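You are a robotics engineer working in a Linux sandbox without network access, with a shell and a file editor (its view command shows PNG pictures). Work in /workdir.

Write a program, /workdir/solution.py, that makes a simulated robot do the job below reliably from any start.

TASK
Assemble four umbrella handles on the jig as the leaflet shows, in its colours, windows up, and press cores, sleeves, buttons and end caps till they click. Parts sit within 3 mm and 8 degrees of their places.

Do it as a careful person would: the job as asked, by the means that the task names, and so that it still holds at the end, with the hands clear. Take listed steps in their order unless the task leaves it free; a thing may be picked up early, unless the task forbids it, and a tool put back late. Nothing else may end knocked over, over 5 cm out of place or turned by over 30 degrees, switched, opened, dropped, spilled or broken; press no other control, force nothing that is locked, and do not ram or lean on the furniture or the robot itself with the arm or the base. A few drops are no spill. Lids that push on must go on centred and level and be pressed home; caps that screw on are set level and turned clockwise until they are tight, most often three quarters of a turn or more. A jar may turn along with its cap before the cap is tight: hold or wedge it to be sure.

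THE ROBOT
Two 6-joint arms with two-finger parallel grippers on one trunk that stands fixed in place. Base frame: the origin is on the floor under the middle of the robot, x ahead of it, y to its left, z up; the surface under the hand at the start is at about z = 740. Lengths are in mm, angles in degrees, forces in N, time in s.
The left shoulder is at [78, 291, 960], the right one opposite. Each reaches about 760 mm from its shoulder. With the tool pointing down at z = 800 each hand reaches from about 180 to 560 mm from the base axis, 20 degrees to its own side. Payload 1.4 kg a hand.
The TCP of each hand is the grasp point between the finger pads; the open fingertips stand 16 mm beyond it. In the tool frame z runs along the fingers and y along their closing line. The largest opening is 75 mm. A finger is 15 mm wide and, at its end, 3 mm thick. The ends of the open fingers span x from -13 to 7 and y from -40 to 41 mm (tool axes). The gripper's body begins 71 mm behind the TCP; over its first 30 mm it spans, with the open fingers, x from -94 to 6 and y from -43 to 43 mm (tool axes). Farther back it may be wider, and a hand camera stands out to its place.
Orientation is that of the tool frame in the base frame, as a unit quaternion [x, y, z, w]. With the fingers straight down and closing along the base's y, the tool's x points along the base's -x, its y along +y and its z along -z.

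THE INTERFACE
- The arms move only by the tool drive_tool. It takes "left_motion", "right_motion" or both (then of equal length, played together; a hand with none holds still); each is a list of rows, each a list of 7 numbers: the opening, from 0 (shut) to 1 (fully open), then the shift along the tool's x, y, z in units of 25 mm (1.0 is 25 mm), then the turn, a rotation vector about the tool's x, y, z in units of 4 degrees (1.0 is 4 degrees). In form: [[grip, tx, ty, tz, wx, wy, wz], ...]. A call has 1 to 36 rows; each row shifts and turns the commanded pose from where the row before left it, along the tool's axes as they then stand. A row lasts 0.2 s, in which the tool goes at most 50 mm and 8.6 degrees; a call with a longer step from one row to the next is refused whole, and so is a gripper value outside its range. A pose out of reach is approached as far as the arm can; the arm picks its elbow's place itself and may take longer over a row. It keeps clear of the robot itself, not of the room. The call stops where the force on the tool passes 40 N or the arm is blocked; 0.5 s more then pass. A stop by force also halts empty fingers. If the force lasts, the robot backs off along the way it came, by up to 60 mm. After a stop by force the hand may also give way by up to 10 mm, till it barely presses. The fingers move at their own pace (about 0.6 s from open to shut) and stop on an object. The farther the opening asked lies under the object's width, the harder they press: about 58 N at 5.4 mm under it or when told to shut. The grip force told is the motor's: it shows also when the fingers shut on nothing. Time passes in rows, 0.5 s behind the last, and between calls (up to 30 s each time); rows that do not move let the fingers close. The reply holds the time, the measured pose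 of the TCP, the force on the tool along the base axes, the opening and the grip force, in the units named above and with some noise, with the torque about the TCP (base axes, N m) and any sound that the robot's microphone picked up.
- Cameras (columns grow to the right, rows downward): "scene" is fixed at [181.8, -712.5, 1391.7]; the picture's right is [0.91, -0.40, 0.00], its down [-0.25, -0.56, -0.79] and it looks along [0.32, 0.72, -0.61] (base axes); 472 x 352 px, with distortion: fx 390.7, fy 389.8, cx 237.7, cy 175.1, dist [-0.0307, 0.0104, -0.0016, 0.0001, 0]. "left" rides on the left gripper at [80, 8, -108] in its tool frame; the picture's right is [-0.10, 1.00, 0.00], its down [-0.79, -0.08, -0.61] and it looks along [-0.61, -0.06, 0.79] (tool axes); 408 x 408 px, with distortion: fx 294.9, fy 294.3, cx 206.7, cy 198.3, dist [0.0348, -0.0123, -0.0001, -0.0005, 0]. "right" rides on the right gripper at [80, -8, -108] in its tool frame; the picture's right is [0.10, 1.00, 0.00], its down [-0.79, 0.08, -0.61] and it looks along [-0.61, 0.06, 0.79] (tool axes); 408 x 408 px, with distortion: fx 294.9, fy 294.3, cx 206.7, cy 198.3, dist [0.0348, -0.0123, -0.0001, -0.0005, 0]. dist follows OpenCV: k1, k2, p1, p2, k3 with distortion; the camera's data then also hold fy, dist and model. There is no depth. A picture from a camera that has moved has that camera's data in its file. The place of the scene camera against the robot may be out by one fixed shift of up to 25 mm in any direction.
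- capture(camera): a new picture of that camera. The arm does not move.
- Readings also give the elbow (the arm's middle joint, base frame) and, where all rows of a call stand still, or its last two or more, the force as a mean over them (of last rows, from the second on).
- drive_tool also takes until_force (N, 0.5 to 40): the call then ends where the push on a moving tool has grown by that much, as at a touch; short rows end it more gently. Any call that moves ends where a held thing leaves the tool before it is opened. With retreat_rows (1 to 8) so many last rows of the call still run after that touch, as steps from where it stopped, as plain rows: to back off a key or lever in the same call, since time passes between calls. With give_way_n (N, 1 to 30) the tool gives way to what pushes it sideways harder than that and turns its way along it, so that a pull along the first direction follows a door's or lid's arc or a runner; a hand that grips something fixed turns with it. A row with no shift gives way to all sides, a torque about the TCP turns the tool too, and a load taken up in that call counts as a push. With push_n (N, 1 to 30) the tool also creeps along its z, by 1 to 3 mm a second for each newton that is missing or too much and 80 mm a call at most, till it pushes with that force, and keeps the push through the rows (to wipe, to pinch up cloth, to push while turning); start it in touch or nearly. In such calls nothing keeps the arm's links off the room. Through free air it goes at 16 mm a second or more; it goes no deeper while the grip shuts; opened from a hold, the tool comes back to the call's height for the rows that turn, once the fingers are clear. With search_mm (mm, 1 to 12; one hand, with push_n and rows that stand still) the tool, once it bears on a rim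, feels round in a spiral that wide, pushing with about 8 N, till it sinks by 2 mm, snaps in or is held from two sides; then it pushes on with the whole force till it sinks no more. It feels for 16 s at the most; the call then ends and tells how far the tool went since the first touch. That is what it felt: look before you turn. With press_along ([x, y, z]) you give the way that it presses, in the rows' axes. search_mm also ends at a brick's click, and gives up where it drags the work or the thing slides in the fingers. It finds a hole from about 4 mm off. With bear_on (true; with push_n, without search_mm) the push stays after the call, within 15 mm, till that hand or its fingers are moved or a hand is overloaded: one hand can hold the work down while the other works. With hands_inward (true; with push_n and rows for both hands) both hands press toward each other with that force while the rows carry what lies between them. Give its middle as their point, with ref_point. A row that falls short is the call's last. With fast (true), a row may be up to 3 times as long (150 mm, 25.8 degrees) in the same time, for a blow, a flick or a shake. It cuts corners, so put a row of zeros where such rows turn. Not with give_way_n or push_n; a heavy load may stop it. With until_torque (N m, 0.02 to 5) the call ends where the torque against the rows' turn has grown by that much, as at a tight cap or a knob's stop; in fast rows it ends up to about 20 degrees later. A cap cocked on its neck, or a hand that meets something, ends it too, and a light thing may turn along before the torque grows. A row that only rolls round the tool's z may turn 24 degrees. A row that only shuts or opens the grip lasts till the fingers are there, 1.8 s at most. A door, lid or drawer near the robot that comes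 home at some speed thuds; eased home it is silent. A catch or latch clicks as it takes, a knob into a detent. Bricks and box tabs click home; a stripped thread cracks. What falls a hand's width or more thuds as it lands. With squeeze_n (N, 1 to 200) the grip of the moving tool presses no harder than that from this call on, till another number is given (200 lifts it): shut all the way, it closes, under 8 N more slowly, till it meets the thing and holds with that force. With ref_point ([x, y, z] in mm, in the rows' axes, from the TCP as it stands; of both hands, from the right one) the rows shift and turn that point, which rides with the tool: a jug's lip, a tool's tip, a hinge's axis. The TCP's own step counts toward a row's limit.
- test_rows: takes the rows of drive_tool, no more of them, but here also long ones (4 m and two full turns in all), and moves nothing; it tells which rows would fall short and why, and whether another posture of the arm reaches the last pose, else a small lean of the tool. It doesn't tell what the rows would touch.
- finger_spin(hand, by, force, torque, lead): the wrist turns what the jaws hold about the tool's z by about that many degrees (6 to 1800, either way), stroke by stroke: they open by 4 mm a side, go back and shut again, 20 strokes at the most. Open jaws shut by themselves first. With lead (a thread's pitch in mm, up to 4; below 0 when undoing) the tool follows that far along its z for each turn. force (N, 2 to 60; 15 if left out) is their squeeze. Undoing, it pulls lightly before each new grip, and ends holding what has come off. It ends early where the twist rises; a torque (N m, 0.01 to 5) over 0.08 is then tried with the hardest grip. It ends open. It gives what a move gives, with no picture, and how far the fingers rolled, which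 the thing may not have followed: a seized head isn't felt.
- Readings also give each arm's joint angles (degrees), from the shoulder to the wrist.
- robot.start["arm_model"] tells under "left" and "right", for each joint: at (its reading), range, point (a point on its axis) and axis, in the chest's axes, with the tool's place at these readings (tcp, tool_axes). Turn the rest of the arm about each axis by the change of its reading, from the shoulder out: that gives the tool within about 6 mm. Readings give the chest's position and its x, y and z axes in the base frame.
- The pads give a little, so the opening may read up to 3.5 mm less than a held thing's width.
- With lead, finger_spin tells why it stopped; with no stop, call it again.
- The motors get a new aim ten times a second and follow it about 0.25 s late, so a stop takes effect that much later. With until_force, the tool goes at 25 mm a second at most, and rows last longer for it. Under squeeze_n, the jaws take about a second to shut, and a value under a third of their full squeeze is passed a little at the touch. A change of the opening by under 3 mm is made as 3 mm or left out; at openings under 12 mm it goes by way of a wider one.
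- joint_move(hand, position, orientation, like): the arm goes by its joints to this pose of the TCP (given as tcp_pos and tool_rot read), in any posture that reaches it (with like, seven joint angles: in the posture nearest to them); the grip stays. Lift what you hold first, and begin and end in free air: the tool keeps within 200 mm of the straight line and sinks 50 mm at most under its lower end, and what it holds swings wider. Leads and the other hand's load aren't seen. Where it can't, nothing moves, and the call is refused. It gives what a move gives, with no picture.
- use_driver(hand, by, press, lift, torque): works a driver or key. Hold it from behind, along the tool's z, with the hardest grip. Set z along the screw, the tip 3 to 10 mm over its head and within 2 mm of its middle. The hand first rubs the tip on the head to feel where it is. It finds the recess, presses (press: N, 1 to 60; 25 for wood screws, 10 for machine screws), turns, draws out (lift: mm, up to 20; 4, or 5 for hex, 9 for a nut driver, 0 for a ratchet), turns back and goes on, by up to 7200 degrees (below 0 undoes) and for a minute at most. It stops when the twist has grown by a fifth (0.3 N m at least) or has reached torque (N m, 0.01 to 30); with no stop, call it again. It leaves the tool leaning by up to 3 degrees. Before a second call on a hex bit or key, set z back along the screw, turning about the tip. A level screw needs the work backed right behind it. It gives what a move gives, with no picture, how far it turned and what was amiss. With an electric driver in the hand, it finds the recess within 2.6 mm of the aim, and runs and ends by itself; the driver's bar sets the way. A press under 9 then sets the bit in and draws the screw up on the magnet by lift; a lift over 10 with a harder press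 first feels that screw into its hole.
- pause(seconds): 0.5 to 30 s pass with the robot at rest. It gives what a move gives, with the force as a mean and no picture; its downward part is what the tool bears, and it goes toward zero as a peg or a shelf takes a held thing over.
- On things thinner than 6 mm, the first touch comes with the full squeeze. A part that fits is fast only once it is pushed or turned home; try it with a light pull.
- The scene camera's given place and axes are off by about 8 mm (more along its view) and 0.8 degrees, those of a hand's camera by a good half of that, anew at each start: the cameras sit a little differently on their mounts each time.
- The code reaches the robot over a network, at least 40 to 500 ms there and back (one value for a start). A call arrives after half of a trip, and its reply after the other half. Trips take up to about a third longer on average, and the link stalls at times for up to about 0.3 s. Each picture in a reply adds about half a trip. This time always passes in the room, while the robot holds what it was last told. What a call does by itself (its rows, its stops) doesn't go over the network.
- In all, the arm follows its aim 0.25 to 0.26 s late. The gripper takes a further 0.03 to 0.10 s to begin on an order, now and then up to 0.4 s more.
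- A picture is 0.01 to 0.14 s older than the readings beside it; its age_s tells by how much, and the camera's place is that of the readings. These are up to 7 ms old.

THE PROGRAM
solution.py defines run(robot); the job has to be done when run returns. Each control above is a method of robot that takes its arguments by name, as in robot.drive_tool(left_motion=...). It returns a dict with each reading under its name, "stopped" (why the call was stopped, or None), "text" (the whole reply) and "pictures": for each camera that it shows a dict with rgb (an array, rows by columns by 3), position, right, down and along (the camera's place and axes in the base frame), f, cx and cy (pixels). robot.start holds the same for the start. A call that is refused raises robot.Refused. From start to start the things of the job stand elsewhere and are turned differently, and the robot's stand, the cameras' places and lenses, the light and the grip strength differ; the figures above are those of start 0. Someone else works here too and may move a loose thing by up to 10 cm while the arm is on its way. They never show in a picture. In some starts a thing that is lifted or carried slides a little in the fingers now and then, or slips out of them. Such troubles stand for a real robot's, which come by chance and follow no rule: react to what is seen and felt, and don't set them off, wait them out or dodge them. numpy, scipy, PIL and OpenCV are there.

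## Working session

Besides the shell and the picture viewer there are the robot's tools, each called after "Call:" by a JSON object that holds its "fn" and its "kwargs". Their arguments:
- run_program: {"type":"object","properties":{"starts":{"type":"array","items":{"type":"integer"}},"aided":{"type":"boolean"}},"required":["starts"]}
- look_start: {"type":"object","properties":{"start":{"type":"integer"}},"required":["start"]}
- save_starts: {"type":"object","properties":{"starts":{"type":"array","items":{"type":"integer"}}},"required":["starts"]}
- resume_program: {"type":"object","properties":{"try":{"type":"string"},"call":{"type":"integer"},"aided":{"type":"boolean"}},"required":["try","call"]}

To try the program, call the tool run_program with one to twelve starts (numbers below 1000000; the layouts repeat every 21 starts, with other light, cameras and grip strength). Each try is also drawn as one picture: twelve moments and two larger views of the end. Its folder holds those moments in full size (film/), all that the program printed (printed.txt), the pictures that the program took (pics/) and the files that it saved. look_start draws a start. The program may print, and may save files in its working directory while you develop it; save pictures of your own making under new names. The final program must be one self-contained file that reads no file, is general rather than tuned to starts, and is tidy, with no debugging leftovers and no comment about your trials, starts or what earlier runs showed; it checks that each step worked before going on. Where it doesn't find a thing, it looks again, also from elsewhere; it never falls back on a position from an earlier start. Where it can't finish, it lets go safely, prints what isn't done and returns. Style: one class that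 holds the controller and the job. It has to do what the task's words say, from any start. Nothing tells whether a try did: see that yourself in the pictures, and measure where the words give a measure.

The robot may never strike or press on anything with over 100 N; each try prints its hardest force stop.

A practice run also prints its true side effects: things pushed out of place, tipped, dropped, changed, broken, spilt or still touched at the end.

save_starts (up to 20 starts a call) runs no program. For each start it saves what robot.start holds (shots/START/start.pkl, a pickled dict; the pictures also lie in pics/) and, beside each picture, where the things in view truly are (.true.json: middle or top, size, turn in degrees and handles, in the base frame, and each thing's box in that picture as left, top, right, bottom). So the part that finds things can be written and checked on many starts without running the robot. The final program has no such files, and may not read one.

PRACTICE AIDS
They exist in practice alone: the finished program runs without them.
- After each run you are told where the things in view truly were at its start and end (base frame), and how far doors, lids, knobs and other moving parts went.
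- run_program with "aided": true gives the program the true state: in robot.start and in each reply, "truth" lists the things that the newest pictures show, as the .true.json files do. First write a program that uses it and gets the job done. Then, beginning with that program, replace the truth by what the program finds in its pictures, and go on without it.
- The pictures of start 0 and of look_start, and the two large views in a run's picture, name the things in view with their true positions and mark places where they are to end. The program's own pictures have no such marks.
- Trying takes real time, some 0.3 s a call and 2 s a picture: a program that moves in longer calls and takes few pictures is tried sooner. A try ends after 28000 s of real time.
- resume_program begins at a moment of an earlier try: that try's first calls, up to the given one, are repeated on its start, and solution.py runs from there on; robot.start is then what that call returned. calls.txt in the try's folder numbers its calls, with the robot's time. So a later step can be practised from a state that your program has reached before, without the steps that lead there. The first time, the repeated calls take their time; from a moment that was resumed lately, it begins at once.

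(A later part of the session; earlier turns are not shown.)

```bash
cd /workdir && cat src/b_vision.py
```

```text
# ---------------------------------------------------------------------------------- shapes
# A shape holds sample points of its edges (place, direction, radius, weight; a radius makes the
# point an outline of a round face) and the convex solids that it hides things with.


def line(start, end, step=2.5, weight=1., radius=0.):
    """Points of a straight edge."""
    start, end = np.array(start, float), np.array(end, float)
    length = norm(end - start)
    count = max(1, int(length / step + .5))
    trim = min(.7, length / 4)
    along = trim + (np.arange(count)[:, None] + .5) / count * (length - 2 * trim)
    rest = np.tile(np.r_[(end - start) / length, radius, weight], (count, 1))
    return np.c_[start + along * (end - start) / length, rest]


def path(corners, **options):
    return np.vstack([line(a, b, **options) for a, b in zip(corners, corners[1:])])


def rectangle(x0, x1, y0, y1, z, **options):
    return path([(x0, y0, z), (x1, y0, z), (x1, y1, z), (x0, y1, z), (x0, y0, z)], **options)


def arc(x, radius, y=0., z=0., start=0., end=360., count=36, weight=1.):
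    """Points of a circle round a line along x; angles count from z toward y."""
    angle = np.radians(start + (np.arange(count) + .5) / count * (end - start))
    sin, cos, one = np.sin(angle), np.cos(angle), np.ones(count)
    return np.c_[x * one, y + radius * sin, z + radius * cos, 0 * one, cos, -sin, 0 * one, weight * one]


def flanks(start, end, radius, **options):
    """Points of both outlines of a cylinder round a line."""
    return np.vstack([line(start, end, radius=side * radius, **options) for side in (-1, 1)])


def block(x0, x1, y0, y1, z0, z1):
    """The corners of a box."""
    return np.array(list(product((x0, x1), (y0, y1), (z0, z1))), float)


def block_edges(x0, x1, y0, y1, z0, z1, **options):
    posts = [line((x, y, z0), (x, y, z1), **options) for x in (x0, x1) for y in (y0, y1)]
    return np.vstack(posts + [rectangle(x0, x1, y0, y1, z, **options) for z in (z0, z1)])


def drum(x0, x1, radius, y=0.):
    """The corners of a prism that stands for a cylinder along x."""
    return np.vstack([arc(x, radius, y, start=11.25, end=371.25, count=16)[:, :3] for x in (x0, x1)])


def shape(edges, solids):
    """A shape from lists of edge points and of its solids' corners."""
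    planes = np.tile([0., 0, 0, -99], (len(solids), 20, 1))
    for row, solid in zip(planes, solids):
        faces = np.unique(np.round(ConvexHull(solid).equations, 3) + 0., axis=0)
        row[:len(faces)] = faces
    return Record(edges=np.vstack(edges), planes=planes, solids=solids)


def marked(edges, mark, solids):
    """A round shape with a mark that shows how it is rolled."""
    return Record(**vars(shape(edges + mark, solids)), mark=shape(mark, solids))


def plain(solids):
    """A shape with no edges to look for."""
    return shape([np.zeros((0, 8))], solids)


def combine(placed):
    """One shape from (pose, shape) pairs."""
    edges = [np.c_[apply(pose, s.edges[:, :3]), s.edges[:, 3:6] @ pose[:3, :3].T, s.edges[:, 6:]]
             for pose, s in placed]
    solids = [apply(pose, solid) for pose, s in placed for solid in s.solids]
    return Record(edges=np.vstack(edges), planes=np.vstack([s.planes @ inv(pose) for pose, s in placed]), solids=solids,
                  bounds=np.array([(solid.min(0), solid.max(0)) for solid in solids]))


def distance(points, scene):
    """How far points are from the table and from a scene's solids."""
    flat = points.reshape(-1, 3).astype(np.float32)
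    gaps = flat[:, 2] - TABLE
    close = (scene.bounds[:, 0] < flat.max(0) + 15).all(1) & (scene.bounds[:, 1] > flat.min(0) - 15).all(1)
    for planes, (low, high) in zip(scene.planes[close].astype(np.float32), scene.bounds[close]):
        near = ((flat > low - 15) & (flat < high + 15)).all(1)
        gaps[near] = np.minimum(gaps[near], (flat[near] @ planes[:, :3].T + planes[:, 3]).max(1))
    return gaps.reshape(points.shape[:-1])


# ---------------------------------------------------------------------------------- pictures


def project(lens, points):
    """The pixels of points in the camera's frame."""
    depth = np.maximum(points[..., 2], 1.)
    x, y = points[..., 0] / depth, points[..., 1] / depth
    k1, k2, p1, p2 = lens['dist'][:4]
    r2 = np.minimum(x * x + y * y, 2.)
    gain = 1 + r2 * (k1 + r2 * k2)
    return np.stack([lens['cx'] + lens['f'] * (x * gain + 2 * p1 * x * y + p2 * (r2 + 2 * x * x)),
                     lens['cy'] + lens['fy'] * (y * gain + 2 * p2 * x * y + p1 * (r2 + 2 * y * y))], -1)


def rays(lens, pixels):
    """The directions of pixels in the camera's frame."""
    matrix = np.array([[lens['f'], 0, lens['cx']], [0, lens['fy'], lens['cy']], [0, 0, 1]])
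    flat = cv2.undistortPoints(np.array(pixels, float).reshape(-1, 1, 2), matrix, np.array(lens['dist'], float))
    return np.c_[flat[:, 0], np.ones(len(flat))]


def sample(image, pixels, method=cv2.INTER_LINEAR):
    return cv2.remap(image, pixels.astype(np.float32), None, method, borderMode=cv2.BORDER_REPLICATE)


def prepare(picture, table):
    """A picture in which the table is mid grey; `table` is its tone as the camera gives it.

    A tone holds the logarithms of green, of red over green and of green over blue.
    """
    rgb = picture['rgb'].astype(np.float32)
    rgb *= 170 / max(np.percentile(rgb[::4, ::4, 1], 85), 30)
    logs = np.log(cv2.GaussianBlur(rgb, (0, 0), .7) + 10)
    tone = cv2.transform(logs, np.float32([[0, 1, 0], [1, -1, 0], [0, 1, -1]])) - np.float32(table)
    rgb *= np.exp(np.float32([-1.07 * table[1], 0, 1.07 * table[2]]))
    return Record(lens=picture, rgb=np.uint16(rgb + .5), tone=tone, blockers=np.zeros((0, 20, 4)))


def sharpen(view, light=1., colour=1.):
    """The view ready for edge work, with these weights on brightness and on colour."""
    mix = np.float32([[.3, .5, .2], [1.1, -1.1, 0], [.5, .5, -1]]) * np.float32([[light], [colour], [colour]])
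    image = cv2.GaussianBlur(cv2.transform(np.float32(view.rgb), mix), (0, 0), .6)
    dx, dy = (cv2.Sobel(image, -1, *order, scale=.125) for order in ((1, 0), (0, 1)))
    xx, xy, yy = (cv2.transform(a, np.ones((1, 3), np.float32)) for a in (dx * dx, dx * dy, dy * dy))
    size = np.sqrt(xx + yy)
    gain = 1 / ((size + 1e-3) * (size + 4))
    fine = cv2.resize(image, None, fx=2, fy=2, interpolation=cv2.INTER_CUBIC)
    return Record(**{**vars(view), 'fine': fine, 'slant': cv2.merge([(xx - yy) * gain, 2 * xy * gain])})


def hidden(points, planes, margin):
    """Which points the solids hide from the camera; both are in the camera's frame."""
    slope = (points @ planes[..., :3].reshape(-1, 3).T).reshape(len(points), *planes.shape[:2]).astype(np.float32)
    cross = (margin - planes[..., 3]).astype(np.float32) / np.where(np.abs(slope) < 1e-6, np.float32(1e-6), slope)
    enter = np.where(slope < -1e-6, cross, 0).max(2)
    leave = np.where(slope >= -1e-6, cross, 1).min(2)
    return (np.maximum(enter, 0) < np.minimum(leave, 1)).any(1)


def visible(view, pose, model, blockers=None):
    """The model's edge points that the camera can see, with their numbers."""
    edges = model.edges.copy()
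    sight = edges[:, :3] - inv(pose)[:3, 3]
    sight -= edges[:, 3:6] * (sight * edges[:, 3:6]).sum(1, keepdims=True)
    lean = np.clip(edges[:, 6:7] / norm(sight, axis=1, keepdims=True), -1, 1)
    edges[:, :3] += edges[:, 6:7] * (np.sqrt(1 - lean ** 2) * unit(np.cross(edges[:, 3:6], sight)) - lean * unit(sight))
    points = apply(pose, edges[:, :3])
    pixels = project(view.lens, points)
    seen = (points[:, 2] > 20) & (pixels > 3).all(1) & (pixels < np.array(view.rgb.shape[1::-1]) - 4).all(1)
    for planes, margin in ((view.blockers, 1.2), (blockers, .6), (model.planes @ inv(pose), -.25)):
        if planes is not None and len(planes) and seen.any():
            seen[seen] = ~hidden(points[seen], planes, margin)
    return edges[seen], np.flatnonzero(seen)


def outline(view, pose, edges):
    """The pixels of edge points, their normals, and how far a twist of the pose moves them."""
    points = apply(pose, edges[:, :3])
    pixels = project(view.lens, points)
    tangent = unit(project(view.lens, points + .2 * edges[:, 3:6] @ pose[:3, :3].T) - pixels)
    normal = np.c_[-tangent[:, 1], tangent[:, 0]]
    depth = points[:, 2:]
    pull = np.c_[normal, -(normal * points[:, :2]).sum(1, keepdims=True) / depth] @ pose[:3, :3]
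    pull *= view.lens['f'] / depth
    return pixels, normal, np.c_[pull, np.radians(np.cross(edges[:, :3], pull))]


def match(view, pixels, normal, width):
    """The offset of the likeliest picture edge along each normal, and how distinct it is."""
    steps = np.arange(-2.5 * width - 1.5, 2.5 * width + 1.6, .5)
    places = 2 * (pixels[:, None] + steps[:, None] * normal[:, None]) + .5
    tangent = normal[:, None, ::-1] * [1, -1]
    profile = sum(sample(view.fine, places + side * tangent) for side in (-2.4, 0, 2.4)) / 3
    strength = norm(profile[:, 2:] - profile[:, :-2], axis=2)
    before, middle, after = strength[:, :-2], strength[:, 1:-1], strength[:, 2:]
    score = (middle >= before) * (middle > after) * (middle > 1.8) * np.sqrt(middle)
    score = score * np.exp(-.5 * (steps[2:-2] / width) ** 2)
    best = np.arange(len(pixels)), score.argmax(1)
    a, b, c = before[best], middle[best], after[best]
    offset = steps[2:-2][best[1]] + .25 * (a - c) / np.minimum(a - 2 * b + c, -1e-6)
    found = score[best] > 0
    return np.where(found, offset, 0), found * b * b / (b * b + 20)


def best_slide(view, pixels, normal, weight, reach):
    """The shift in the picture, up to `reach` pixels, that lays the points best on its edges."""
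    steps = np.linspace(-reach, reach, 2 * int(reach / 1.3) + 3)
    slides = np.stack(np.meshgrid(steps, steps), -1).reshape(-1, 2)
    keep = slice(None, None, 1 + len(pixels) // 150)
    slant = sample(view.slant, pixels[keep, None] + slides)
    nx, ny = normal[keep, :1], normal[keep, 1:]
    score = weight[keep] @ np.maximum(slant[..., 0] * (nx * nx - ny * ny) + slant[..., 1] * 2 * nx * ny, 0)
    return slides[np.argmax(score * np.exp(-.15 * (slides ** 2).sum(1) / reach ** 2))]


def fit(view, model, guess, covariance, blockers=None, reach=0., widths=(3, 2, 1.4, 1, 1), start=None):
    """Fits a model's edges to a picture.  Poses are in the camera's frame.

    Gives the pose, the information that the picture adds on it, the share of the edges that
    agree with the picture, and their number.
    """
    prior, pose = inv(covariance), guess if start is None else start
    for index, width in enumerate(widths):
        if index in (0, 2, len(widths) - 1):
            edges = visible(view, pose, model, blockers)[0]
        if len(edges) < 8:
            return Record(pose=guess, information=np.zeros((6, 6)), quality=0., support=0.)
        pixels, normal, jacobian = outline(view, pose, edges)
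        slide = best_slide(view, pixels, normal, edges[:, 7], reach) if reach and not index else np.zeros(2)
        offset, distinct = match(view, pixels + slide, normal, width)
        error, residual, pull = offset + normal @ slide, offset, untwist(inv(pose) @ guess)
        for _ in range(3):
            weight = edges[:, 7] * distinct / (1 + (2 * residual / width) ** 2) / (.7 * width) ** 2
            information = jacobian.T @ (jacobian * weight[:, None])
            step = np.linalg.solve(information + prior, jacobian.T @ (weight * error) + prior @ pull)
            residual = error - jacobian @ step
        pose = pose @ twist(step)
    slant = sample(view.slant, (pixels + (error - residual)[:, None] * normal)[None])[0]
    aligned = slant[:, 0] * (normal[:, 0] ** 2 - normal[:, 1] ** 2) + 2 * slant[:, 1] * normal.prod(1)
    aligned /= norm(slant, axis=1) + .1
    support = float(edges[:, 7] @ (distinct * np.clip(aligned / .7, 0, 1) * np.exp(-.5 * (residual / .7) ** 2)))
    return Record(pose=pose, information=information, quality=support / edges[:, 7].sum(), support=support)


def pin(view, guess, covariance, points, pixels):
    """The likeliest pose near the guess that puts these points of a model on these pixels."""
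    pose, prior = guess, inv(covariance)
    for _ in range(3):
        now = project(view.lens, apply(pose, points))
        jacobian = np.stack([(project(view.lens, apply(pose @ twist(step), points)) - now).ravel() / .01
                             for step in .01 * np.eye(6)], 1)
        pull = jacobian.T @ (pixels - now).ravel() + prior @ untwist(inv(pose) @ guess)
        pose = pose @ twist(np.linalg.solve(jacobian.T @ jacobian + prior, pull))
    return pose


def cover(view, solids, grow=0):
    """The mask of the pixels that convex solids cover; their corners are in the camera's frame."""
    mask = np.zeros(view.rgb.shape[:2], np.uint8)
    for solid in solids:
        if solid[:, 2].min() > 5:
            corners = np.round(8 * project(view.lens, solid)).astype(np.int32)
            cv2.fillConvexPoly(mask, cv2.convexHull(corners), 1, shift=3)
    return cv2.dilate(mask, np.ones((2 * grow + 1,) * 2, np.uint8)) > 0


def on_level(view, pixels, height):
    """Where the rays of these pixels meet a level plane; rays that don't are carried far off."""
    directions = rays(view.lens, pixels) @ view.pose[:3, :3].T
    return view.pose[:3, 3] + directions * (height - view.pose[2, 3]) / np.minimum(directions[:, 2:], -.02)


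def in_sight(view, places):
    """The pixels of places, and which of them are in the picture and clear of the hand."""
    points = apply(inv(view.pose), places)
    pixels = project(view.lens, points)
    ahead = norm(points[..., :2], axis=-1) < 1.1 * points[..., 2]
    inside = ((pixels > 1) & (pixels < len(view.rgb) - 2)).all(-1)
    columns, rows = np.moveaxis(np.clip(pixels + .5, 0, len(view.rgb) - 1).astype(int), -1, 0)
    return pixels, ahead & inside & view.free[rows, columns]


def painted(tone, colour):
    """Which pixels show a colour; their tone is taken against the table's."""
    light, red, yellow = np.moveaxis(tone, -1, 0)
    tests = {
        'red': lambda: (red > .55) & (yellow < .3) & (light < -.45),
        'yellow': lambda: (yellow > .55) & (red < .3) & (light > -.9),
        'blue': lambda: (yellow < -.42) & (red < -.12),
        'pink': lambda: (red > .16) & (red < .6) & (yellow < -.13) & (light > -.9),
        'teal': lambda: (red < -.36) & (yellow > -.42),
        'black': lambda: (light < -.62) & (np.abs(red + .05) < .13) & (yellow < -.02) & (yellow > -.38),
        'white': lambda: (light > -.9) & (np.abs(red + .05) < .09) & (yellow < -.06) & (yellow > -.38),
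        'beige': lambda: (yellow > .09) & (yellow < .55) & (red > .02) & (red < .03 + .55 * yellow) & (light > -.9),
        'wood': lambda: (red > .085) & (red < .35) & (yellow > .02) & (yellow < .5),
        'table': lambda: (light > -.6) & (np.abs(red) < .06) & (yellow > -.06) & (yellow < .1)}
    return tests[colour]()


def patches(view, colour):
    """Masks of a colour off the hand.  The pale colours are hard to tell, so they get two, made in different ways."""
    tone, masks = view.tone, [painted(view.tone, colour)]
    if colour in ('white', 'beige'):
        light, red, yellow = np.moveaxis(tone, -1, 0)
        coarse = cv2.medianBlur(np.clip(128 + tone[::4, ::4] * (90, 300, 300), 0, 255).astype(np.uint8), 17)
        ground = (cv2.resize(coarse, view.free.shape) - 128.) / (90, 300, 300)
        darker, warmer = ground[..., 0] - light, yellow - ground[..., 2]
        if colour == 'beige':
            ridge = morph(red + yellow, cv2.MORPH_TOPHAT, 35) > .1
            tinted = (red + yellow > .05) & (red > .02) & (red < .06 + .55 * yellow) & (yellow < .6) & (light > -1.8)
            masks = [ridge & tinted, painted(tone - np.clip(ground[..., 2:], 0, .075) * (0, .5, 1), colour)]
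        else:
            distinct = masks[0] & ((warmer < -.07) | (np.abs(darker) > .1))
            grey = (ground[..., 2] < -.09) & (darker + 4 * warmer > .26) & (yellow < -.04) & (light > -1)
            masks = [morph(distinct, cv2.MORPH_CLOSE, 3), morph(grey, cv2.MORPH_OPEN, 7)]
    return [mask & view.free for mask in masks]


def morph(image, operation, size):
    """A morphological operation with a square on a mask or a grey picture."""
    return cv2.morphologyEx(np.float32(image), operation, np.ones((size, size))).astype(image.dtype)


def coloured(view, pose, solids, colour):
    """The share of what can be seen of solids that shows a colour; their pose is in the camera's frame."""
    mask = cover(view, [apply(pose, solid) for solid in solids]) & view.free
    return (painted(view.tone[mask], colour).sum() + .5) / (mask.sum() + 1)


def blobs(view, mask, height, smallest, largest):
    """The patches of a mask whose area across the view, in mm2, is within bounds if they lie at this height.

    A patch is vague by the share of its rim that looks just like it.
    """
    labels, stats, centres = cv2.connectedComponentsWithStats(mask.astype(np.uint8), connectivity=4)[1:]
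    places = on_level(view, centres, height)
    offsets = apply(inv(view.pose), places)
    areas = stats[:, 4] * offsets[:, 2] ** 3 / norm(offsets, axis=1) / view.lens['f'] ** 2
    fitting, found = (areas > smallest) & (areas < largest) & (stats[:, 4] > 15) & (norm(offsets, axis=1) < 520), []
    for index in np.flatnonzero(fitting):
        size = int(2.2 * stats[index, 2:4].max()) + 10
        corner = (centres[index] - size / 2).astype(int)
        window = np.stack(np.meshgrid(*(corner[:, None] + np.arange(size))), -1).astype(np.float32)
        own, free, rgb = (cv2.remap(image.astype(np.float32), window, None, cv2.INTER_NEAREST)
                          for image in (labels == index, view.free, view.rgb))
        wider = cv2.dilate(own, np.ones((3, 3)))
        means = (cv2.blur(rgb * part[..., None], (7, 7)) / (cv2.blur(part, (7, 7))[..., None] + 1e-6)
                 for part in (own, 1 - wider))
        inner, outer = (norm(rgb - mean, axis=2) for mean in means)
        cut, rim = (wider > free).any(), cv2.dilate(own, np.ones((5, 5))) > wider
        found.append(Record(view=view, pixel=centres[index], place=places[index], range=offsets[index, 2] + 150 * cut,
                            cut=cut, corner=corner, own=(own + wider * (inner < outer)) > 0, free=free > 0,
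                            vague=np.mean(inner[rim] < 11), light=np.median(view.tone[labels == index, 0])))
    return found


def overlap(blob, pose, solids, rounds=0):
    """How well solids cover a patch after so many shifts toward it, and their pose then (in the camera's frame)."""
    lens, ends = blob.view.lens, np.cumsum([len(solid) for solid in solids])[:-1]
    corners, slide = project(lens, apply(pose, np.vstack(solids))) - blob.corner, np.zeros(2)
    for left in range(rounds, -1, -1):
        mask = np.zeros(blob.own.shape, np.uint8)
        for solid in np.split(np.round(8 * (corners + slide)).astype(np.int32), ends):
            cv2.fillConvexPoly(mask, cv2.convexHull(solid), 1, shift=3)
        mask &= blob.free
        moments = cv2.moments(mask, True)
        if left and moments['m00']:
            slide += blob.pixel - blob.corner - np.array([moments['m10'], moments['m01']]) / moments['m00']
    return (mask & blob.own).sum() / (mask | blob.own).sum(), shift(*slide * pose[2, 3] / lens['f']) @ pose


def upright_doubt(pose, shifts, turns):
    """The covariance of a pose's twist, from standard deviations along the base's axes."""
    back = adjoint(frame(pose[:3, :3].T))
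    return back @ spread(shifts, turns) @ back.T


def measure(view, kind, pose, doubt, **options):
    """Fits a part to a view, which tells its distance only roughly; `place` and `doubt` are what is then known."""
    guess = inv(view.pose) @ pose
    sight = np.r_[inv(guess)[:3, 3], 0, 0, 0]
    depth = np.outer(sight, sight) * .16 / kind.area[1]
    result = fit(view, kind.shape, guess, doubt + depth, **options)
    result.place = pose @ twist(doubt @ inv(doubt + depth) @ untwist(inv(guess) @ result.pose))
    result.doubt = inv(inv(doubt) + inv(inv(result.information / 4 + 1e-6 * np.eye(6)) + depth))
    return result


def mark_scores(view, model, pose, rolls):
    """How clearly a round part's mark shows at each of some rolls; the pose is in the camera's frame."""
    doubt = spread(.4, [1.5, .3, .3])
    fits = [fit(view, model.mark, pose @ turn('x', roll), doubt, widths=(1.6, 1, 1)) for roll in rolls]
    return np.array([result.support * (1 - .25 / max(result.quality, .01)) for result in fits])


def find_roll(model, pose, views, unseen):
    """The pose of a round part rolled to where its mark is seen, or else by the angle `unseen`."""
    rolls, scores = np.arange(-90, 91, 5), 0
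    for view in map(sharpen, views):
        body = fit(view, model, inv(view.pose) @ pose, upright_doubt(pose, (6, 6, 3), (.1, 2, 4)), reach=12).pose
        scores += mark_scores(view, model, body, rolls) + 3 * (np.abs(rolls) < 8)
    return pose @ turn('x', rolls[np.argmax(scores)] if scores.max() > 10 * len(views) else unseen)


def identify(kind, sightings, floor, rests):
    """The pose of a part that best explains its patches in some views, and how well it does."""
    def usual(pose):
        return .03 * pose[2, 2] + .05 * kind.round * (pose[0, 0] > 0)

    guesses, views = [], [sharpen(blob.view, *kind.contrast) for blob in sightings]
    for rest, yaw in product(rests, range(-180, 180, 15)):
        place = on_level(views[0], sightings[0].pixel, floor + apply(rest, kind.middle)[2])[0]
        pose = shift(*place[:2], floor) @ turn('z', yaw) @ rest
        laid = [overlap(blob, inv(blob.view.pose) @ pose, kind.patch, 2) for blob in sightings]
        score = np.mean([share for share, _ in laid]) + usual(pose)
        guesses.append((score, pose, [start for _, start in laid]))
    results = []
    for _, pose, starts in sorted(guesses, key=lambda guess: -guess[0])[:6]:
        doubt, scores, places = upright_doubt(pose, (6, 6, 1.5), (2, 2, 10)), [], []
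        for blob, view, start in zip(sightings[::-1], views[::-1], starts[::-1]):
            sight = view.pose[:3, :3] @ start[:3, 3]
            place = view.pose[:3, 3] + sight * (pose[2, 3] - view.pose[2, 3]) / sight[2]
            result = measure(view, kind, frame(pose[:3, :3], place), doubt, widths=(2.5, 2, 1.4, 1, 1))
            scores.append(.7 * overlap(blob, result.pose, kind.patch)[0] + .4 * result.quality)
            places.append(result.place[:3, 3])
            pose = frame(result.place[:3, :3], pose[:3, 3])
        place = np.average(places, 0, [blob.range ** -4. for blob in sightings[::-1]])
        results.append((np.mean(scores) + usual(pose), frame(pose[:3, :3], place)))
    return max(results, key=lambda result: result[0])
```

```bash
cd /workdir && cat src/e_move.py; cat tmp/lg.sh; cat dev/ex.py | head -150
```

```text
    # ------------------------------------------------------------------------------ moving and pushing

    def links(self, hand):
        """The angles of an arm's links."""
        arm = self.arms[hand]
        return arm.joints - flex(arm.command - arm.joints)

    def strain(self, hand, joints, force):
        """How far the commands have to lead the joints for the tool to push with a force, or with each of some."""
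        pose, jacobian = forward(hand, joints + self.errors[self.arms[hand].span][OFFSET])
        return np.degrees(np.degrees(force @ pose[:3, :3] @ jacobian[:3]) / 1000 / STIFFNESS)

    def friction(self, hand, way=0.):
        """How far the joints trail their commands as they turn one way (1) or the other (-1), or are at ease (0)."""
        arm = self.arms[hand]
        pose, jacobian = forward(hand, arm.joints)
        levers = -np.degrees(pose[2, :3] @ jacobian[:3])
        size = FRICTION + LEVER_FRICTION * levers + BEND_FRICTION * arm.joints + arm.drag[1]
        return LAG_AT_EASE[hand] + arm.drag[0] + way * size

    def note_lag(self, hand, way, excess):
        """Learns from the joints that have just turned and trailed by so much more than foreseen."""
        arm, excess = self.arms[hand], np.clip(excess, -.5, .5) * way
        arm.drag = np.clip(arm.drag + [.22 * excess * way, .1 * excess], [[-.6], [-.3]], [[.6], [.3]])

    def steer(self, hand, goals, pace):
        """Takes the links through joint angles: each command leads by the friction of the way its joint goes."""
        now, commands, way = self.links(hand), [], np.zeros(6)
        low, easy, high = self.friction(hand, np.array([[-1], [0], [1]]))
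        lead = np.clip(self.arms[hand].command - now, low, high)
        for goal in goals:
            way = np.sign(goal - now) * (np.abs(goal - now) > .04)
            lag = easy + way * (high - easy) * (1 if pace < .5 else .6)
            fresh = np.where(way, lag + flex(lag), lead)
            if pace < .5 and np.abs(fresh - lead).max() > .4:
                commands.append((now + .85 * fresh + .15 * lead, 1.))
            now, lead = np.where(way, goal, now), fresh
            commands.append((now + lead, pace))
        if self.drive({hand: commands}, 1):
            raise RuntimeError('the arm met something on its way')
        if FEELING < pace < .5:
            self.note_lag(hand, way, now - self.links(hand))

    def step(self, hand, steps):
        """Turns some links by a little."""
        arm, start, way = self.arms[hand], self.links(hand), np.sign(steps)
        lag = self.friction(hand, way) - way * EASE
        lag += .18 * np.clip(start + steps + flex(lag) - arm.joints, -1, 1)
        lag = np.where(way, lag, np.clip(arm.command - arm.joints, *self.friction(hand, np.array([[-.55], [.55]]))))
        command = start + steps + flex(lag) + lag
        if self.drive({hand: [(command + way * KICK, 1.), (command, 1.)]}):
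            raise RuntimeError('the arm met something on its way')
        self.note_lag(hand, way, start + steps - self.links(hand))

    def route(self, hand, poses, step):
        """The joint angles along straight lines from where the tool is through these poses."""
        points = [self.tool(hand)]
        for goal in poses:
            start = points[-1]
            way = untwist(inv(start) @ goal)
            count = int(max(norm(way[:3]), 3 * norm(way[3:])) / step + .99)
            points += [start @ twist(way * (i + 1) / count) for i in range(count)]
        goals, room = self.angles(hand, np.array(points[1:] or points))
        if room.min() < -8:
            raise RuntimeError('a pose is out of reach')
        return goals

    def move(self, hand, poses, pace=1.):
        """Moves the tool along straight lines."""
        self.steer(hand, self.route(hand, poses, 45 * pace), pace)

    def lowest(self, hand, pose):
        """The height of the lowest point of a hand and what it holds, at a tool pose."""
        arm = self.arms[hand]
        load = [apply(arm.grip, solid) for solid in arm.held.kind.shape.solids] if arm.held else []
        return apply(pose, np.vstack([hand_points(arm.gap)] + load))[:, 2].min()

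    def above(self, hand, pose):
        """The pose raised over everything on the table, and drawn in as far as the arm's reach asks."""
        pose = shift(z=max(0, SAFE_HEIGHT - self.lowest(hand, pose))) @ pose
        inward = unit((base_of(hand) - pose)[:3, 3] * (1, 1, 0))
        poses = np.array([shift(*inward * length) @ pose for length in range(0, 61, 5)])
        return poses[np.argmax(np.minimum(self.angles(hand, poses)[1], 0))]

    def travel(self, hand, goal):
        """Goes to a pose over the top of everything on the table, and well round the shoulder."""
        up, over = self.above(hand, self.tool(hand)), self.above(hand, goal)
        radials = [(pose @ (0, 0, -108, 1) - base_of(hand)[:, 3])[:3] * (1, 1, 0) for pose in (up, over)]
        first, last = (shift(*unit(radial) * max(0, 222 - norm(radial))) @ pose
                       for radial, pose in zip(radials, (up, over)))
        poses, ends = [up, first], self.angles(hand, np.array([first, last]))[0]
        self.arms[hand].drag[0] /= 2
        if self.arms[hand].adrift:
            self.move(hand, poses, .5)
            poses = []
            with suppress(self.robot.Refused):
                self.take_command(hand, ends[0])
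        count = int(np.abs(ends[1] - ends[0]).max() / 7) + 1
        for part in np.arange(1, count) / count:
            pose = first @ inv(forward(hand, ends[0])[0]) @ forward(hand, ends[0] + part * (ends[1] - ends[0]))[0]
            pose[2, 3] = up[2, 3] + part * (over[2, 3] - up[2, 3])
            poses.append(self.above(hand, pose))
        self.move(hand, poses + [last, over, goal])

    def lift_clear(self, hand):
        """Raises a hand over everything on the table; if the robot's body is in its way, outward or by its joints."""
        pose = self.above(hand, self.tool(hand))
        for goal in (pose, shift(*25 * unit((pose - base_of(hand))[:3, 3] * (1, 1, 0)) + (0, 0, 10)) @ pose):
            with suppress(RuntimeError):
                return self.move(hand, [goal], .4)
        return self.take_command(hand, inverse(hand, around(hand, *PARKED))[0])

    def park(self, hand):
        if norm((self.tool(hand) - around(hand, *PARKED))[:3, 3]) > 40:
            self.travel(hand, around(hand, *PARKED))

    def make_room(self, hand):
        """Parks the other hand."""
        self.park(HANDS[hand == 'left'])

    def settle(self, hand, goal, tolerance, point=np.eye(4), tries=6):
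        """Brings a frame that rides with the tool to a goal, unless it is held up; gives the miss in tolerances.

        Each step turns only the joints that help more than they scatter.
        """
        arm, tolerance = self.arms[hand], np.array(tolerance, float)
        for attempt in range(tries + 1):
            miss = untwist(inv(self.tool(hand) @ point) @ goal) / tolerance
            if norm(miss) < 1 or attempt == tries or norm((miss * tolerance)[:3]) > 16:
                return norm(miss)
            jacobian = adjoint(inv(point)) @ forward(hand, arm.joints)[1] / tolerance[:, None]
            options = []
            for chosen in np.array(list(product((0, 1), repeat=6))[1:]):
                slopes = jacobian * chosen
                steps = np.linalg.solve(slopes.T @ slopes + .05 * np.eye(6), slopes.T @ miss) * chosen
                options.append((norm(miss - slopes @ steps) ** 2 + .4 * norm(slopes * SCATTER) ** 2, steps))
            self.step(hand, min(options, key=lambda option: option[0])[1])

    def strongest(self, hand, joints, axes, slant):
        """The greatest push along the first of three axes, if it may slant by so much to spare the wrist."""
        angles = np.radians(np.arange(0, 360, 15))
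        ways = np.c_[np.ones(len(angles)), slant * np.sin(angles), slant * np.cos(angles)] @ axes
        forces = ways * MOST_LAG / np.abs(self.strain(hand, joints, ways)).max(1, keepdims=True)
        force = forces[np.argmax(forces @ axes[0])]
        return force * min(1, MOST_FORCE / norm(force))

    def neutral(self, hand):
        """The command that holds the arm where it is, with no push."""
        return self.links(hand) + self.friction(hand)

    def nudge(self, hand, axes, along, across):
        """Pushes lightly along the first of three axes while a side force goes round, so that an edge slips in."""
        joints = self.arms[hand].joints
        pose, jacobian = forward(hand, joints)
        steps = np.linalg.solve(jacobian, np.r_[axes[0] @ pose[:3, :3], 0, 0, 0])
        command = self.links(hand) + self.friction(hand, np.clip(steps / .05, -.8, .8) * (STIFFNESS > 50))
        angles = np.radians(np.arange(0, 361, 45))
        forces = [(along, across * np.sin(angle), across * np.cos(angle)) for angle in angles] + [(along, 0, 0)]
        self.drive({hand: [(command + self.strain(hand, joints, force @ axes), .5) for force in forces]})

    def press(self, hand, axes):
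        """Pushes ever harder along the first of three axes till the part clicks; tells whether it did.

        At the wrist's limit the push slants, and the big joints are rocked to free them of their friction.
        """
        joints, start, command, clicks = self.arms[hand].joints, self.tool(hand), self.neutral(hand), self.clicks
        straight, *slanted = (self.strongest(hand, joints, axes, slant) for slant in (0, .15, .3, .45))
        rocks = np.vstack([np.zeros(6), np.kron(np.eye(6)[:3], [[1], [-1]]) * FRICTION * 2, np.zeros(6)])
        sizes = np.r_[4, np.arange(10, norm(straight) - 1, 4)]
        steps = [(straight * size / norm(straight), rocks[:1]) for size in sizes]
        for force, leads in steps + [(force, rocks) for force in [straight] + slanted]:
            stop = self.drive({hand: [(command + self.strain(hand, joints, force) + lead, .6) for lead in leads]})
            if stop or self.clicks > clicks or norm(self.tool(hand)[:3, 3] - start[:3, 3]) > 16:
                break
        self.drive({hand: [(self.neutral(hand), 1.)]})
        return self.clicks > clicks

    def set_fingers(self, hand, opening):
        """Opens or shuts the fingers; gives the gap that they stop at."""
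        self.arms[hand].opening = opening
        self.drive({hand: []}, 1)
        return self.arms[hand].gap
#!/bin/bash
# run start from to [exclude regex]
awk -v a=$3 -v b=$4 '/^==/{n=($3=="call"?$4:$5)} n>=a&&n<b' /workdir/runs/$1_start$2/out.txt | grep -v -E "${5:-jig\[|^      }" | sed -E 's/ +/ /g; s/ t [0-9]+ cpu.*//; s/\| true [a-z ]*/T/' | cut -c1-170
import sys;sys.path.insert(0,'/workdir/dev')
from dv import *
import traceback,resource
def quiet(): sys.stdout=open('out.txt','w',buffering=1)
class Abort(BaseException): pass
class Proxy:
    limit=2300
    def __init__(s,r): s.r=r; s.n=0; s.start=r.start; s.Refused=r.Refused; s.truth=r.start.get('truth') or []; s.t=0; s.seen={}
    def __getattr__(s,k):
        f=getattr(s.r,k)
        def g(**a):
            s.n+=1
            if s.n>s.limit: raise Abort()
            r=f(**a); s.t=r.get('time_s',s.t)
            if k=='capture': s.truth=r.get('truth') or []; s.seen.update({t['name']:t for t in s.truth})
            else:
                ex=[l for l in r['text'].split('\n') if l and not l.startswith(('time_s','left_','right_','chest','truth','right joints allow','left joints allow','stops so far','head pan')) and 'hardest press' not in l]
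                if ex: print('   [%d] REPLY'%s.n,' | '.join(ex)[:200])
            return r
        return g
def pd(P): return '(%.0f %.0f %.0f) yaw %.0f tilt %.0f'%(*P[:3,3],np.degrees(np.arctan2(P[1,0],P[0,0])),np.degrees(np.arccos(np.clip(P[2,2],-1,1))))
def td(t): return '%s %s %s s%.2f'%(t.colour,t.kind.name,pd(t.pose),t.score)
class X(Assembler):
    def __init__(s,robot):
        quiet(); s.last=None; Assembler.__init__(s,Proxy(robot)); pickle.dump(robot.start,open('start.pkl','wb')); s.resumed=False; s.slot=0; s.troubles=(RuntimeError,robot.Refused)
    def save(s,name):
        d={k:v for k,v in s.__dict__.items() if k not in('robot','reply','last','view','troubles')}; d['_n']=s.robot.n
        pickle.dump(d,open('state_%04d.pkl'%s.robot.n,'wb')); print('== %s  call %d t %.0f cpu %.0f MB %d'%(name,s.robot.n,s.robot.t,time.process_time(),resource.getrusage(0).ru_maxrss//1024))
    @classmethod
    def restore(cls,robot,f):
        quiet(); s=cls.__new__(cls); s.last=None; d=load(f); s.robot=Proxy(robot); s.robot.n=d.pop('_n'); s.__dict__.update(d); s.resumed=True; s.troubles=(RuntimeError,robot.Refused)
        K=part_kinds()
        for a in s.arms.values(): a.__dict__.setdefault('owed',np.eye(4))
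        for k in K: s.kinds[k].__dict__.update(K[k].__dict__)
        for t in s.things: t.__dict__.setdefault('berth',0)
        return s
    def keep(s,name,**k):
        v=s.view; a=s.arms[v.hand]
        pickle.dump(dict(tag=name,n=v.n,h=v.hand,gap=v.gap,c=v.command,q=v.joints,truth=s.robot.truth,pose=v.pose,camera=a.camera,jig=s.jig,grip=a.grip if a.held else None,held=a.held and a.held.kind.name,table=a.table.copy(),**k),open('looks.pkl','ab'))
    def near(s,th,r=45):
        T=sorted([t for t in s.robot.truth if t['name'].endswith(th.kind.name)],key=lambda t:norm(t['centre']-th.pose[:3,3]))
        return ' | true %s (%.0f %.0f %.0f) yaw %s tilt %s'%(T[0]['name'],*T[0]['centre'],T[0].get('yaw'),T[0].get('tilt')) if T and norm(T[0]['centre']-th.pose[:3,3])<r else ' | no truth near'
    def off(s,h):
        a=s.arms[h]; o=s.offset(h,s.slot); return '%.1f (%.1f %.1f) r%s'%(o[0],*o[1],np.round(untwist(inv(s.jig)@s.tool(h)@a.grip)[3:],1))
    # ---- logged steps
    def look(s,h):
        s.view=Assembler.look(s,h); s.view.n=s.robot.n; s.keep('look'); return s.view
    def find_all(s):
        if s.resumed: return True
        r=Assembler.find_all(s); print('FIND_ALL',r); return r
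    def clear_jig(s):
        if any(s.in_the_way(t.pose[:3,3]) for t in s.loose('catch')+s.loose('button')): s.save('clear')
        return Assembler.clear_jig(s)
    def fit_part(s,kind,slot):
        if not s.fitted(kind,slot): s.slot=slot; s.kind=kind; s.save('%s %d'%(kind.name,slot))
        return Assembler.fit_part(s,kind,slot)
    def persist(s,step,tries): return Assembler.persist(s,step,min(tries,14))
    def recover(s):
        print('   in',' < '.join(f.name for f in traceback.extract_tb(sys.exc_info()[2])[::-1] if 'prog.py' in f.filename),'call',s.robot.n); Assembler.recover(s)
    def find_jig(s,v):
        r=Assembler.find_jig(s,v); print('   find_jig',v.hand,r,pd(s.jig)); return r
    def take_stock(s,views):
        pickle.dump(dict(calls=[v.n for v in views],errors=s.errors,doubt=s.doubt,arms={h:(a.camera,a.table) for h,a in s.arms.items()}),open('survey_%04d.pkl'%s.robot.n,'wb'))
        Assembler.take_stock(s,views); print('STOCK call',s.robot.n,'fixtures',[('tray '+pd(f.pose)) if len(f.shape.edges) else np.round(f.shape.solids[0].mean(0)).tolist() for f in s.fixtures])
        for t in s.loose(): print('     ',td(t))
    def inspect(s,th):
        t=td(th); n=s.robot.n; r=Assembler.inspect(s,th); print('  inspect[%d+%d] %s -> %s'%(n,s.robot.n-n,t,pd(th.pose)+' s%.2f'%th.score+s.near(th) if r else 'NONE'+s.near(th,130))); return r
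    def feel_floor(s,th,v): z=th.pose[2,3]; Assembler.feel_floor(s,th,v); print('   floor %.2f'%(th.pose[2,3]-z))
    def press_button(s,h,th,slot):
        n=s.robot.n; r=Assembler.press_button(s,h,th,slot); print('  BUTTON[%d]'%n,r,th.slot); return r
    def revisit(s,th,slot): print('  REVISIT',td(th)); Assembler.revisit(s,th,slot)
    def poke(s,h,p):
        r=Assembler.poke(s,h,p); print('   poke',(s.tool(h)-tips_on(s.tool(h),p))[:3,3],s.near(Record(kind=s.kind,pose=shift(*p))),'at',p); return r
    def shift_aside(s,th,slot,direct=None):
        print('  stage? %s direct %s'%(td(th),direct and '%s %.1f'%(direct.hand,direct.cost))); r=Assembler.shift_aside(s,th,slot,direct)
        if r: print('  STAGED',td(th),'call',s.robot.n)
        return r
    def pick(s,th,plan,exact):
        print('  pick[%d] %s cost %.1f w %.1f open %.1f'%(s.robot.n,plan.hand,plan.cost,plan.width,plan.opening),np.round(untwist(plan.grasp@DOWN),1),'tool',np.round(untwist(plan.start@plan.grasp@DOWN)[3:])); Assembler.pick(s,th,plan,exact)
    def mount(s,h,slot):
        print('  mount[%d]'%s.robot.n); th=s.arms[h].held; Assembler.mount(s,h,slot); print('  MOUNTED',th.kind.name,slot,'clicks',s.clicks)
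    def enter(s,h,slot,b):
        r=Assembler.enter(s,h,slot,b); print('  entered[%d]'%s.robot.n,r); return r
    def settle(s,h,*a,**k):
        n=s.robot.n; r=Assembler.settle(s,h,*a,**k); print('   settle %.2f in %d'%(r,s.robot.n-n),untwist(inv(s.tool(h)@(a[2] if len(a)>2 else np.eye(4)))@a[0]) if r>2 else ''); return r
    def press(s,h,d):
        p=s.tool(h)[:3,3]; r=Assembler.press(s,h,d); print('  press[%d]'%s.robot.n,r,'of %.1f'%norm(s.strongest(h,s.arms[h].joints,d,0)),s.tool(h)[:3,3]-p); return r
    def slide(s,h,slot,goal):
        o=s.off(h); r=Assembler.slide(s,h,slot,goal); print('   slide',o,'->',s.off(h)); return r
    def nudge(s,h,*a): Assembler.nudge(s,h,*a); print('   nudge',a[1:],s.off(h) if s.arms[h].held else '')
    def note_touch(s,h,e): print('   touch %.2f'%e); Assembler.note_touch(s,h,e)
    def locate(s,th,v):
        P=th.pose; q=Assembler.locate(s,th,v); print('   locate[%d] %s %s'%(v.n,th.kind.name,q if th.pose is not P or not q else 'hidden'),untwist(inv(P)@th.pose),s.near(th)); s.keep('loc',kind=th.kind.name,thing=th.pose); return q
    def check_grip(s,v):
        a=s.arms[v.hand]; P=a.first_grip; q=a.grip_quality; Assembler.check_grip(s,v); print('   grip[%d] gap %.1f Q %.2f'%(v.n,a.gap,2*a.grip_quality-q),untwist(inv(P)@a.grip),'' if P is a.first_grip else 'SLID'); s.keep('grip')
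    def check_roll(s,a,v):
        P=a.grip; Assembler.check_roll(a,v)
        if P is not a.grip: print('   ROLL',untwist(inv(P)@a.grip)[3])
    def sight_jig(s,v,b=None):
        P=inv(v.pose)@s.jig; s.last=None; r=Assembler.sight_jig(s,v,b); print('   jig[%d]'%v.n,r,untwist(inv(P)@inv(v.pose)@s.jig)); s.keep('jig'); return r
    def check_catch(s,h,th,slot):
        try: return Assembler.check_catch(s,h,th,slot)
        finally: print('  catch check[%d]'%s.robot.n,s.near(Record(kind=th.kind,pose=s.seat(th.kind,slot))))
def go(robot,resume=None,cls=X):
    s=cls.restore(robot,resume) if resume else cls(robot)
    try: s.assemble(); s.save('end')
    except Abort: print('ABORT')
    except Exception: traceback.print_exc(file=sys.stdout)
    for h,a in s.arms.items(): print('drag',h,a.drag.ravel())
```

```bash
cd /workdir && tail -22 runs/065_start631/out.txt | cut -c1-240; echo ------; tail -22 runs/065_start641/out.txt | cut -c1-240; sed -n '/def rows/,$p' src/d_job.py
```

```text
   settle 1.39 in 4 
   grip[1259] gap 39.0 Q 0.66 [ 0.19 -0.01 -0.45  0.   -0.53  0.12] 
   jig[1259] True [-0.11  0.81 -0.3   0.03  0.02  0.08]
   settle 2.64 in 4 [ 1.25 -1.1   0.32  0.54 -1.62  0.4 ]
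   slide 9.8 (1.1 -0.8) r[-0.5  1.6 -0.4] -> 2.3 (0.1 -0.2) r[-0.2  1.7 -0.7]
  entered[1264] [ 0.  -0.5]
   [1268] REPLY heard: snap
  press[1269] True of 30.8 [1.95 0.75 0.39]
  MOUNTED cap 3 clicks 16
   [1274] REPLY left hand out of reach, approached as far as the arm can: row 5 (row 5: joint 4 at its end (1 is at the shoulder); short by 20.0 mm and 3.0 degrees)
Trying again: the arm met something on its way
   in steer < move < travel < withdraw < persist call 1274
   [1280] REPLY left hand out of reach, approached as far as the arm can: row 5 (row 5: joint 4 at its end (1 is at the shoulder); short by 31.0 mm and 4.0 degrees)
Trying again: the arm met something on its way
   in steer < move < travel < withdraw < persist call 1280
   [1286] REPLY left hand out of reach, approached as far as the arm can: row 5 (row 5: joint 4 at its end (1 is at the shoulder); short by 22.0 mm and 3.0 degrees)
Trying again: the arm met something on its way
   in steer < move < travel < withdraw < persist call 1286
All four handles are assembled.
== end  call 1288 t 1843 cpu 75 MB 311
drag left [ 0.   -0.    0.   -0.1   0.   -0.   -0.01 -0.12  0.01  0.3  -0.03  0.07]
drag right [ 0.    0.01  0.02 -0.34 -0.02 -0.05 -0.05  0.06 -0.   -0.21  0.09 -0.09]
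------
   jig[1199] True [-0.23  0.26 -0.32 -0.01  0.06  0.04]
   settle 0.97 in 2 
   slide 9.2 (0.0 -0.2) r[-0.7  1.  -0.1] -> 3.5 (0.1 -0.6) r[-0.4  1.5 -0.2]
  entered[1202] [ 0.  -0.5]
   slide 3.5 (0.1 -0.6) r[-0.4  1.5 -0.2] -> 2.8 (-0.9 -0.5) r[ 0.3  0.7 -0.5]
   nudge (2.5, 1.5) 1.6 (0.3 -0.8) r[ 0.2  0.7 -0.3]
   [1210] REPLY heard: snap
  press[1211] True of 27.9 [2.07 0.59 0.32]
  MOUNTED cap 3 clicks 16
   [1216] REPLY left hand out of reach, approached as far as the arm can: row 10 (row 10: joint 4 at its end (1 is at the shoulder); short by 21.0 mm and 0.0 degrees)
Trying again: the arm met something on its way
   in steer < move < travel < withdraw < persist call 1216
   [1222] REPLY left hand out of reach, approached as far as the arm can: row 10 (row 10: joint 4 at its end (1 is at the shoulder); short by 20.0 mm and 0.0 degrees)
Trying again: the arm met something on its way
   in steer < move < travel < withdraw < persist call 1222
   [1228] REPLY left hand out of reach, approached as far as the arm can: row 10 (row 10: joint 4 at its end (1 is at the shoulder); short by 30.0 mm and 0.0 degrees)
Trying again: the arm met something on its way
   in steer < move < travel < withdraw < persist call 1228
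All four handles are assembled.
== end  call 1230 t 1817 cpu 81 MB 316
drag left [-0.06 -0.09  0.14  0.04  0.   -0.11  0.07 -0.01  0.3   0.06  0.07  0.24]
drag right [-0.    0.07 -0.13 -0.06 -0.03 -0.07  0.02 -0.19  0.16  0.27 -0.05  0.05]
    def rows(self, hand, commands):
        """The rows of drive_tool that take an arm's command through (joint angles, pace) pairs.

        The robot rounds each row, so the next one makes up for what is then still owed.
        """
        arm, rows = self.arms[hand], []
        for goal, pace in commands:
            for count in range(1, 200):
                poses = [forward(hand, q)[0] for q in np.linspace(arm.command, goal, count + 1)]
                steps = np.array([untwist(inv(a) @ b) for a, b in zip(poses, poses[1:])])
                if norm((steps / ROW_UNIT).reshape(-1, 3), axis=1).max() < 1.95 * pace:
                    break
            for step in steps:
                wanted = arm.owed @ twist(step)
                rounded = np.round(untwist(wanted) / ROW_GRAIN) * ROW_GRAIN
                arm.owed = inv(twist(rounded)) @ wanted
                rows.append([arm.opening / 75, *(rounded / ROW_UNIT).tolist()])
            arm.command = np.array(goal)
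        return rows

    def drive(self, commands, rest=0):
        """Plays joint commands, given for each hand that moves; tells why it stopped, if it did."""
        rows = {hand: self.rows(hand, goals) for hand, goals in commands.items()}
        count = max(map(len, rows.values())) + rest
        for hand in rows:
            rows[hand] += [[self.arms[hand].opening / 75] + [0.] * 6] * (count - len(rows[hand]))
        for first in range(0, count, 36):
            motions = {hand + '_motion': rows[hand][first:first + 36] for hand in rows}
            reply = self.read(self.robot.drive_tool(**motions))
            if reply['stopped'] or 'out of reach' in reply['text']:
                return self.note_stop(reply)
        return None

    def note_stop(self, reply):
        """A stop leaves both arms commanded to about where they are; gives its reason."""
        for arm in self.arms.values():
            arm.command, arm.adrift = arm.joints.copy(), True
        return reply['stopped'] or 'out of reach'

    def take_command(self, hand, joints):
        """Goes to joint angles in free air, which also makes them the known command."""
        arm, pose = self.arms[hand], forward(hand, joints)[0]
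        position, quaternion = pose[:3, 3].tolist(), Rotation.from_matrix(pose[:3, :3]).as_quat().tolist()
        reply = self.read(self.robot.joint_move(hand=hand, position=position, orientation=quaternion))
        arm.command, arm.adrift = np.array(joints), False
        if reply['stopped']:
            self.note_stop(reply)
```

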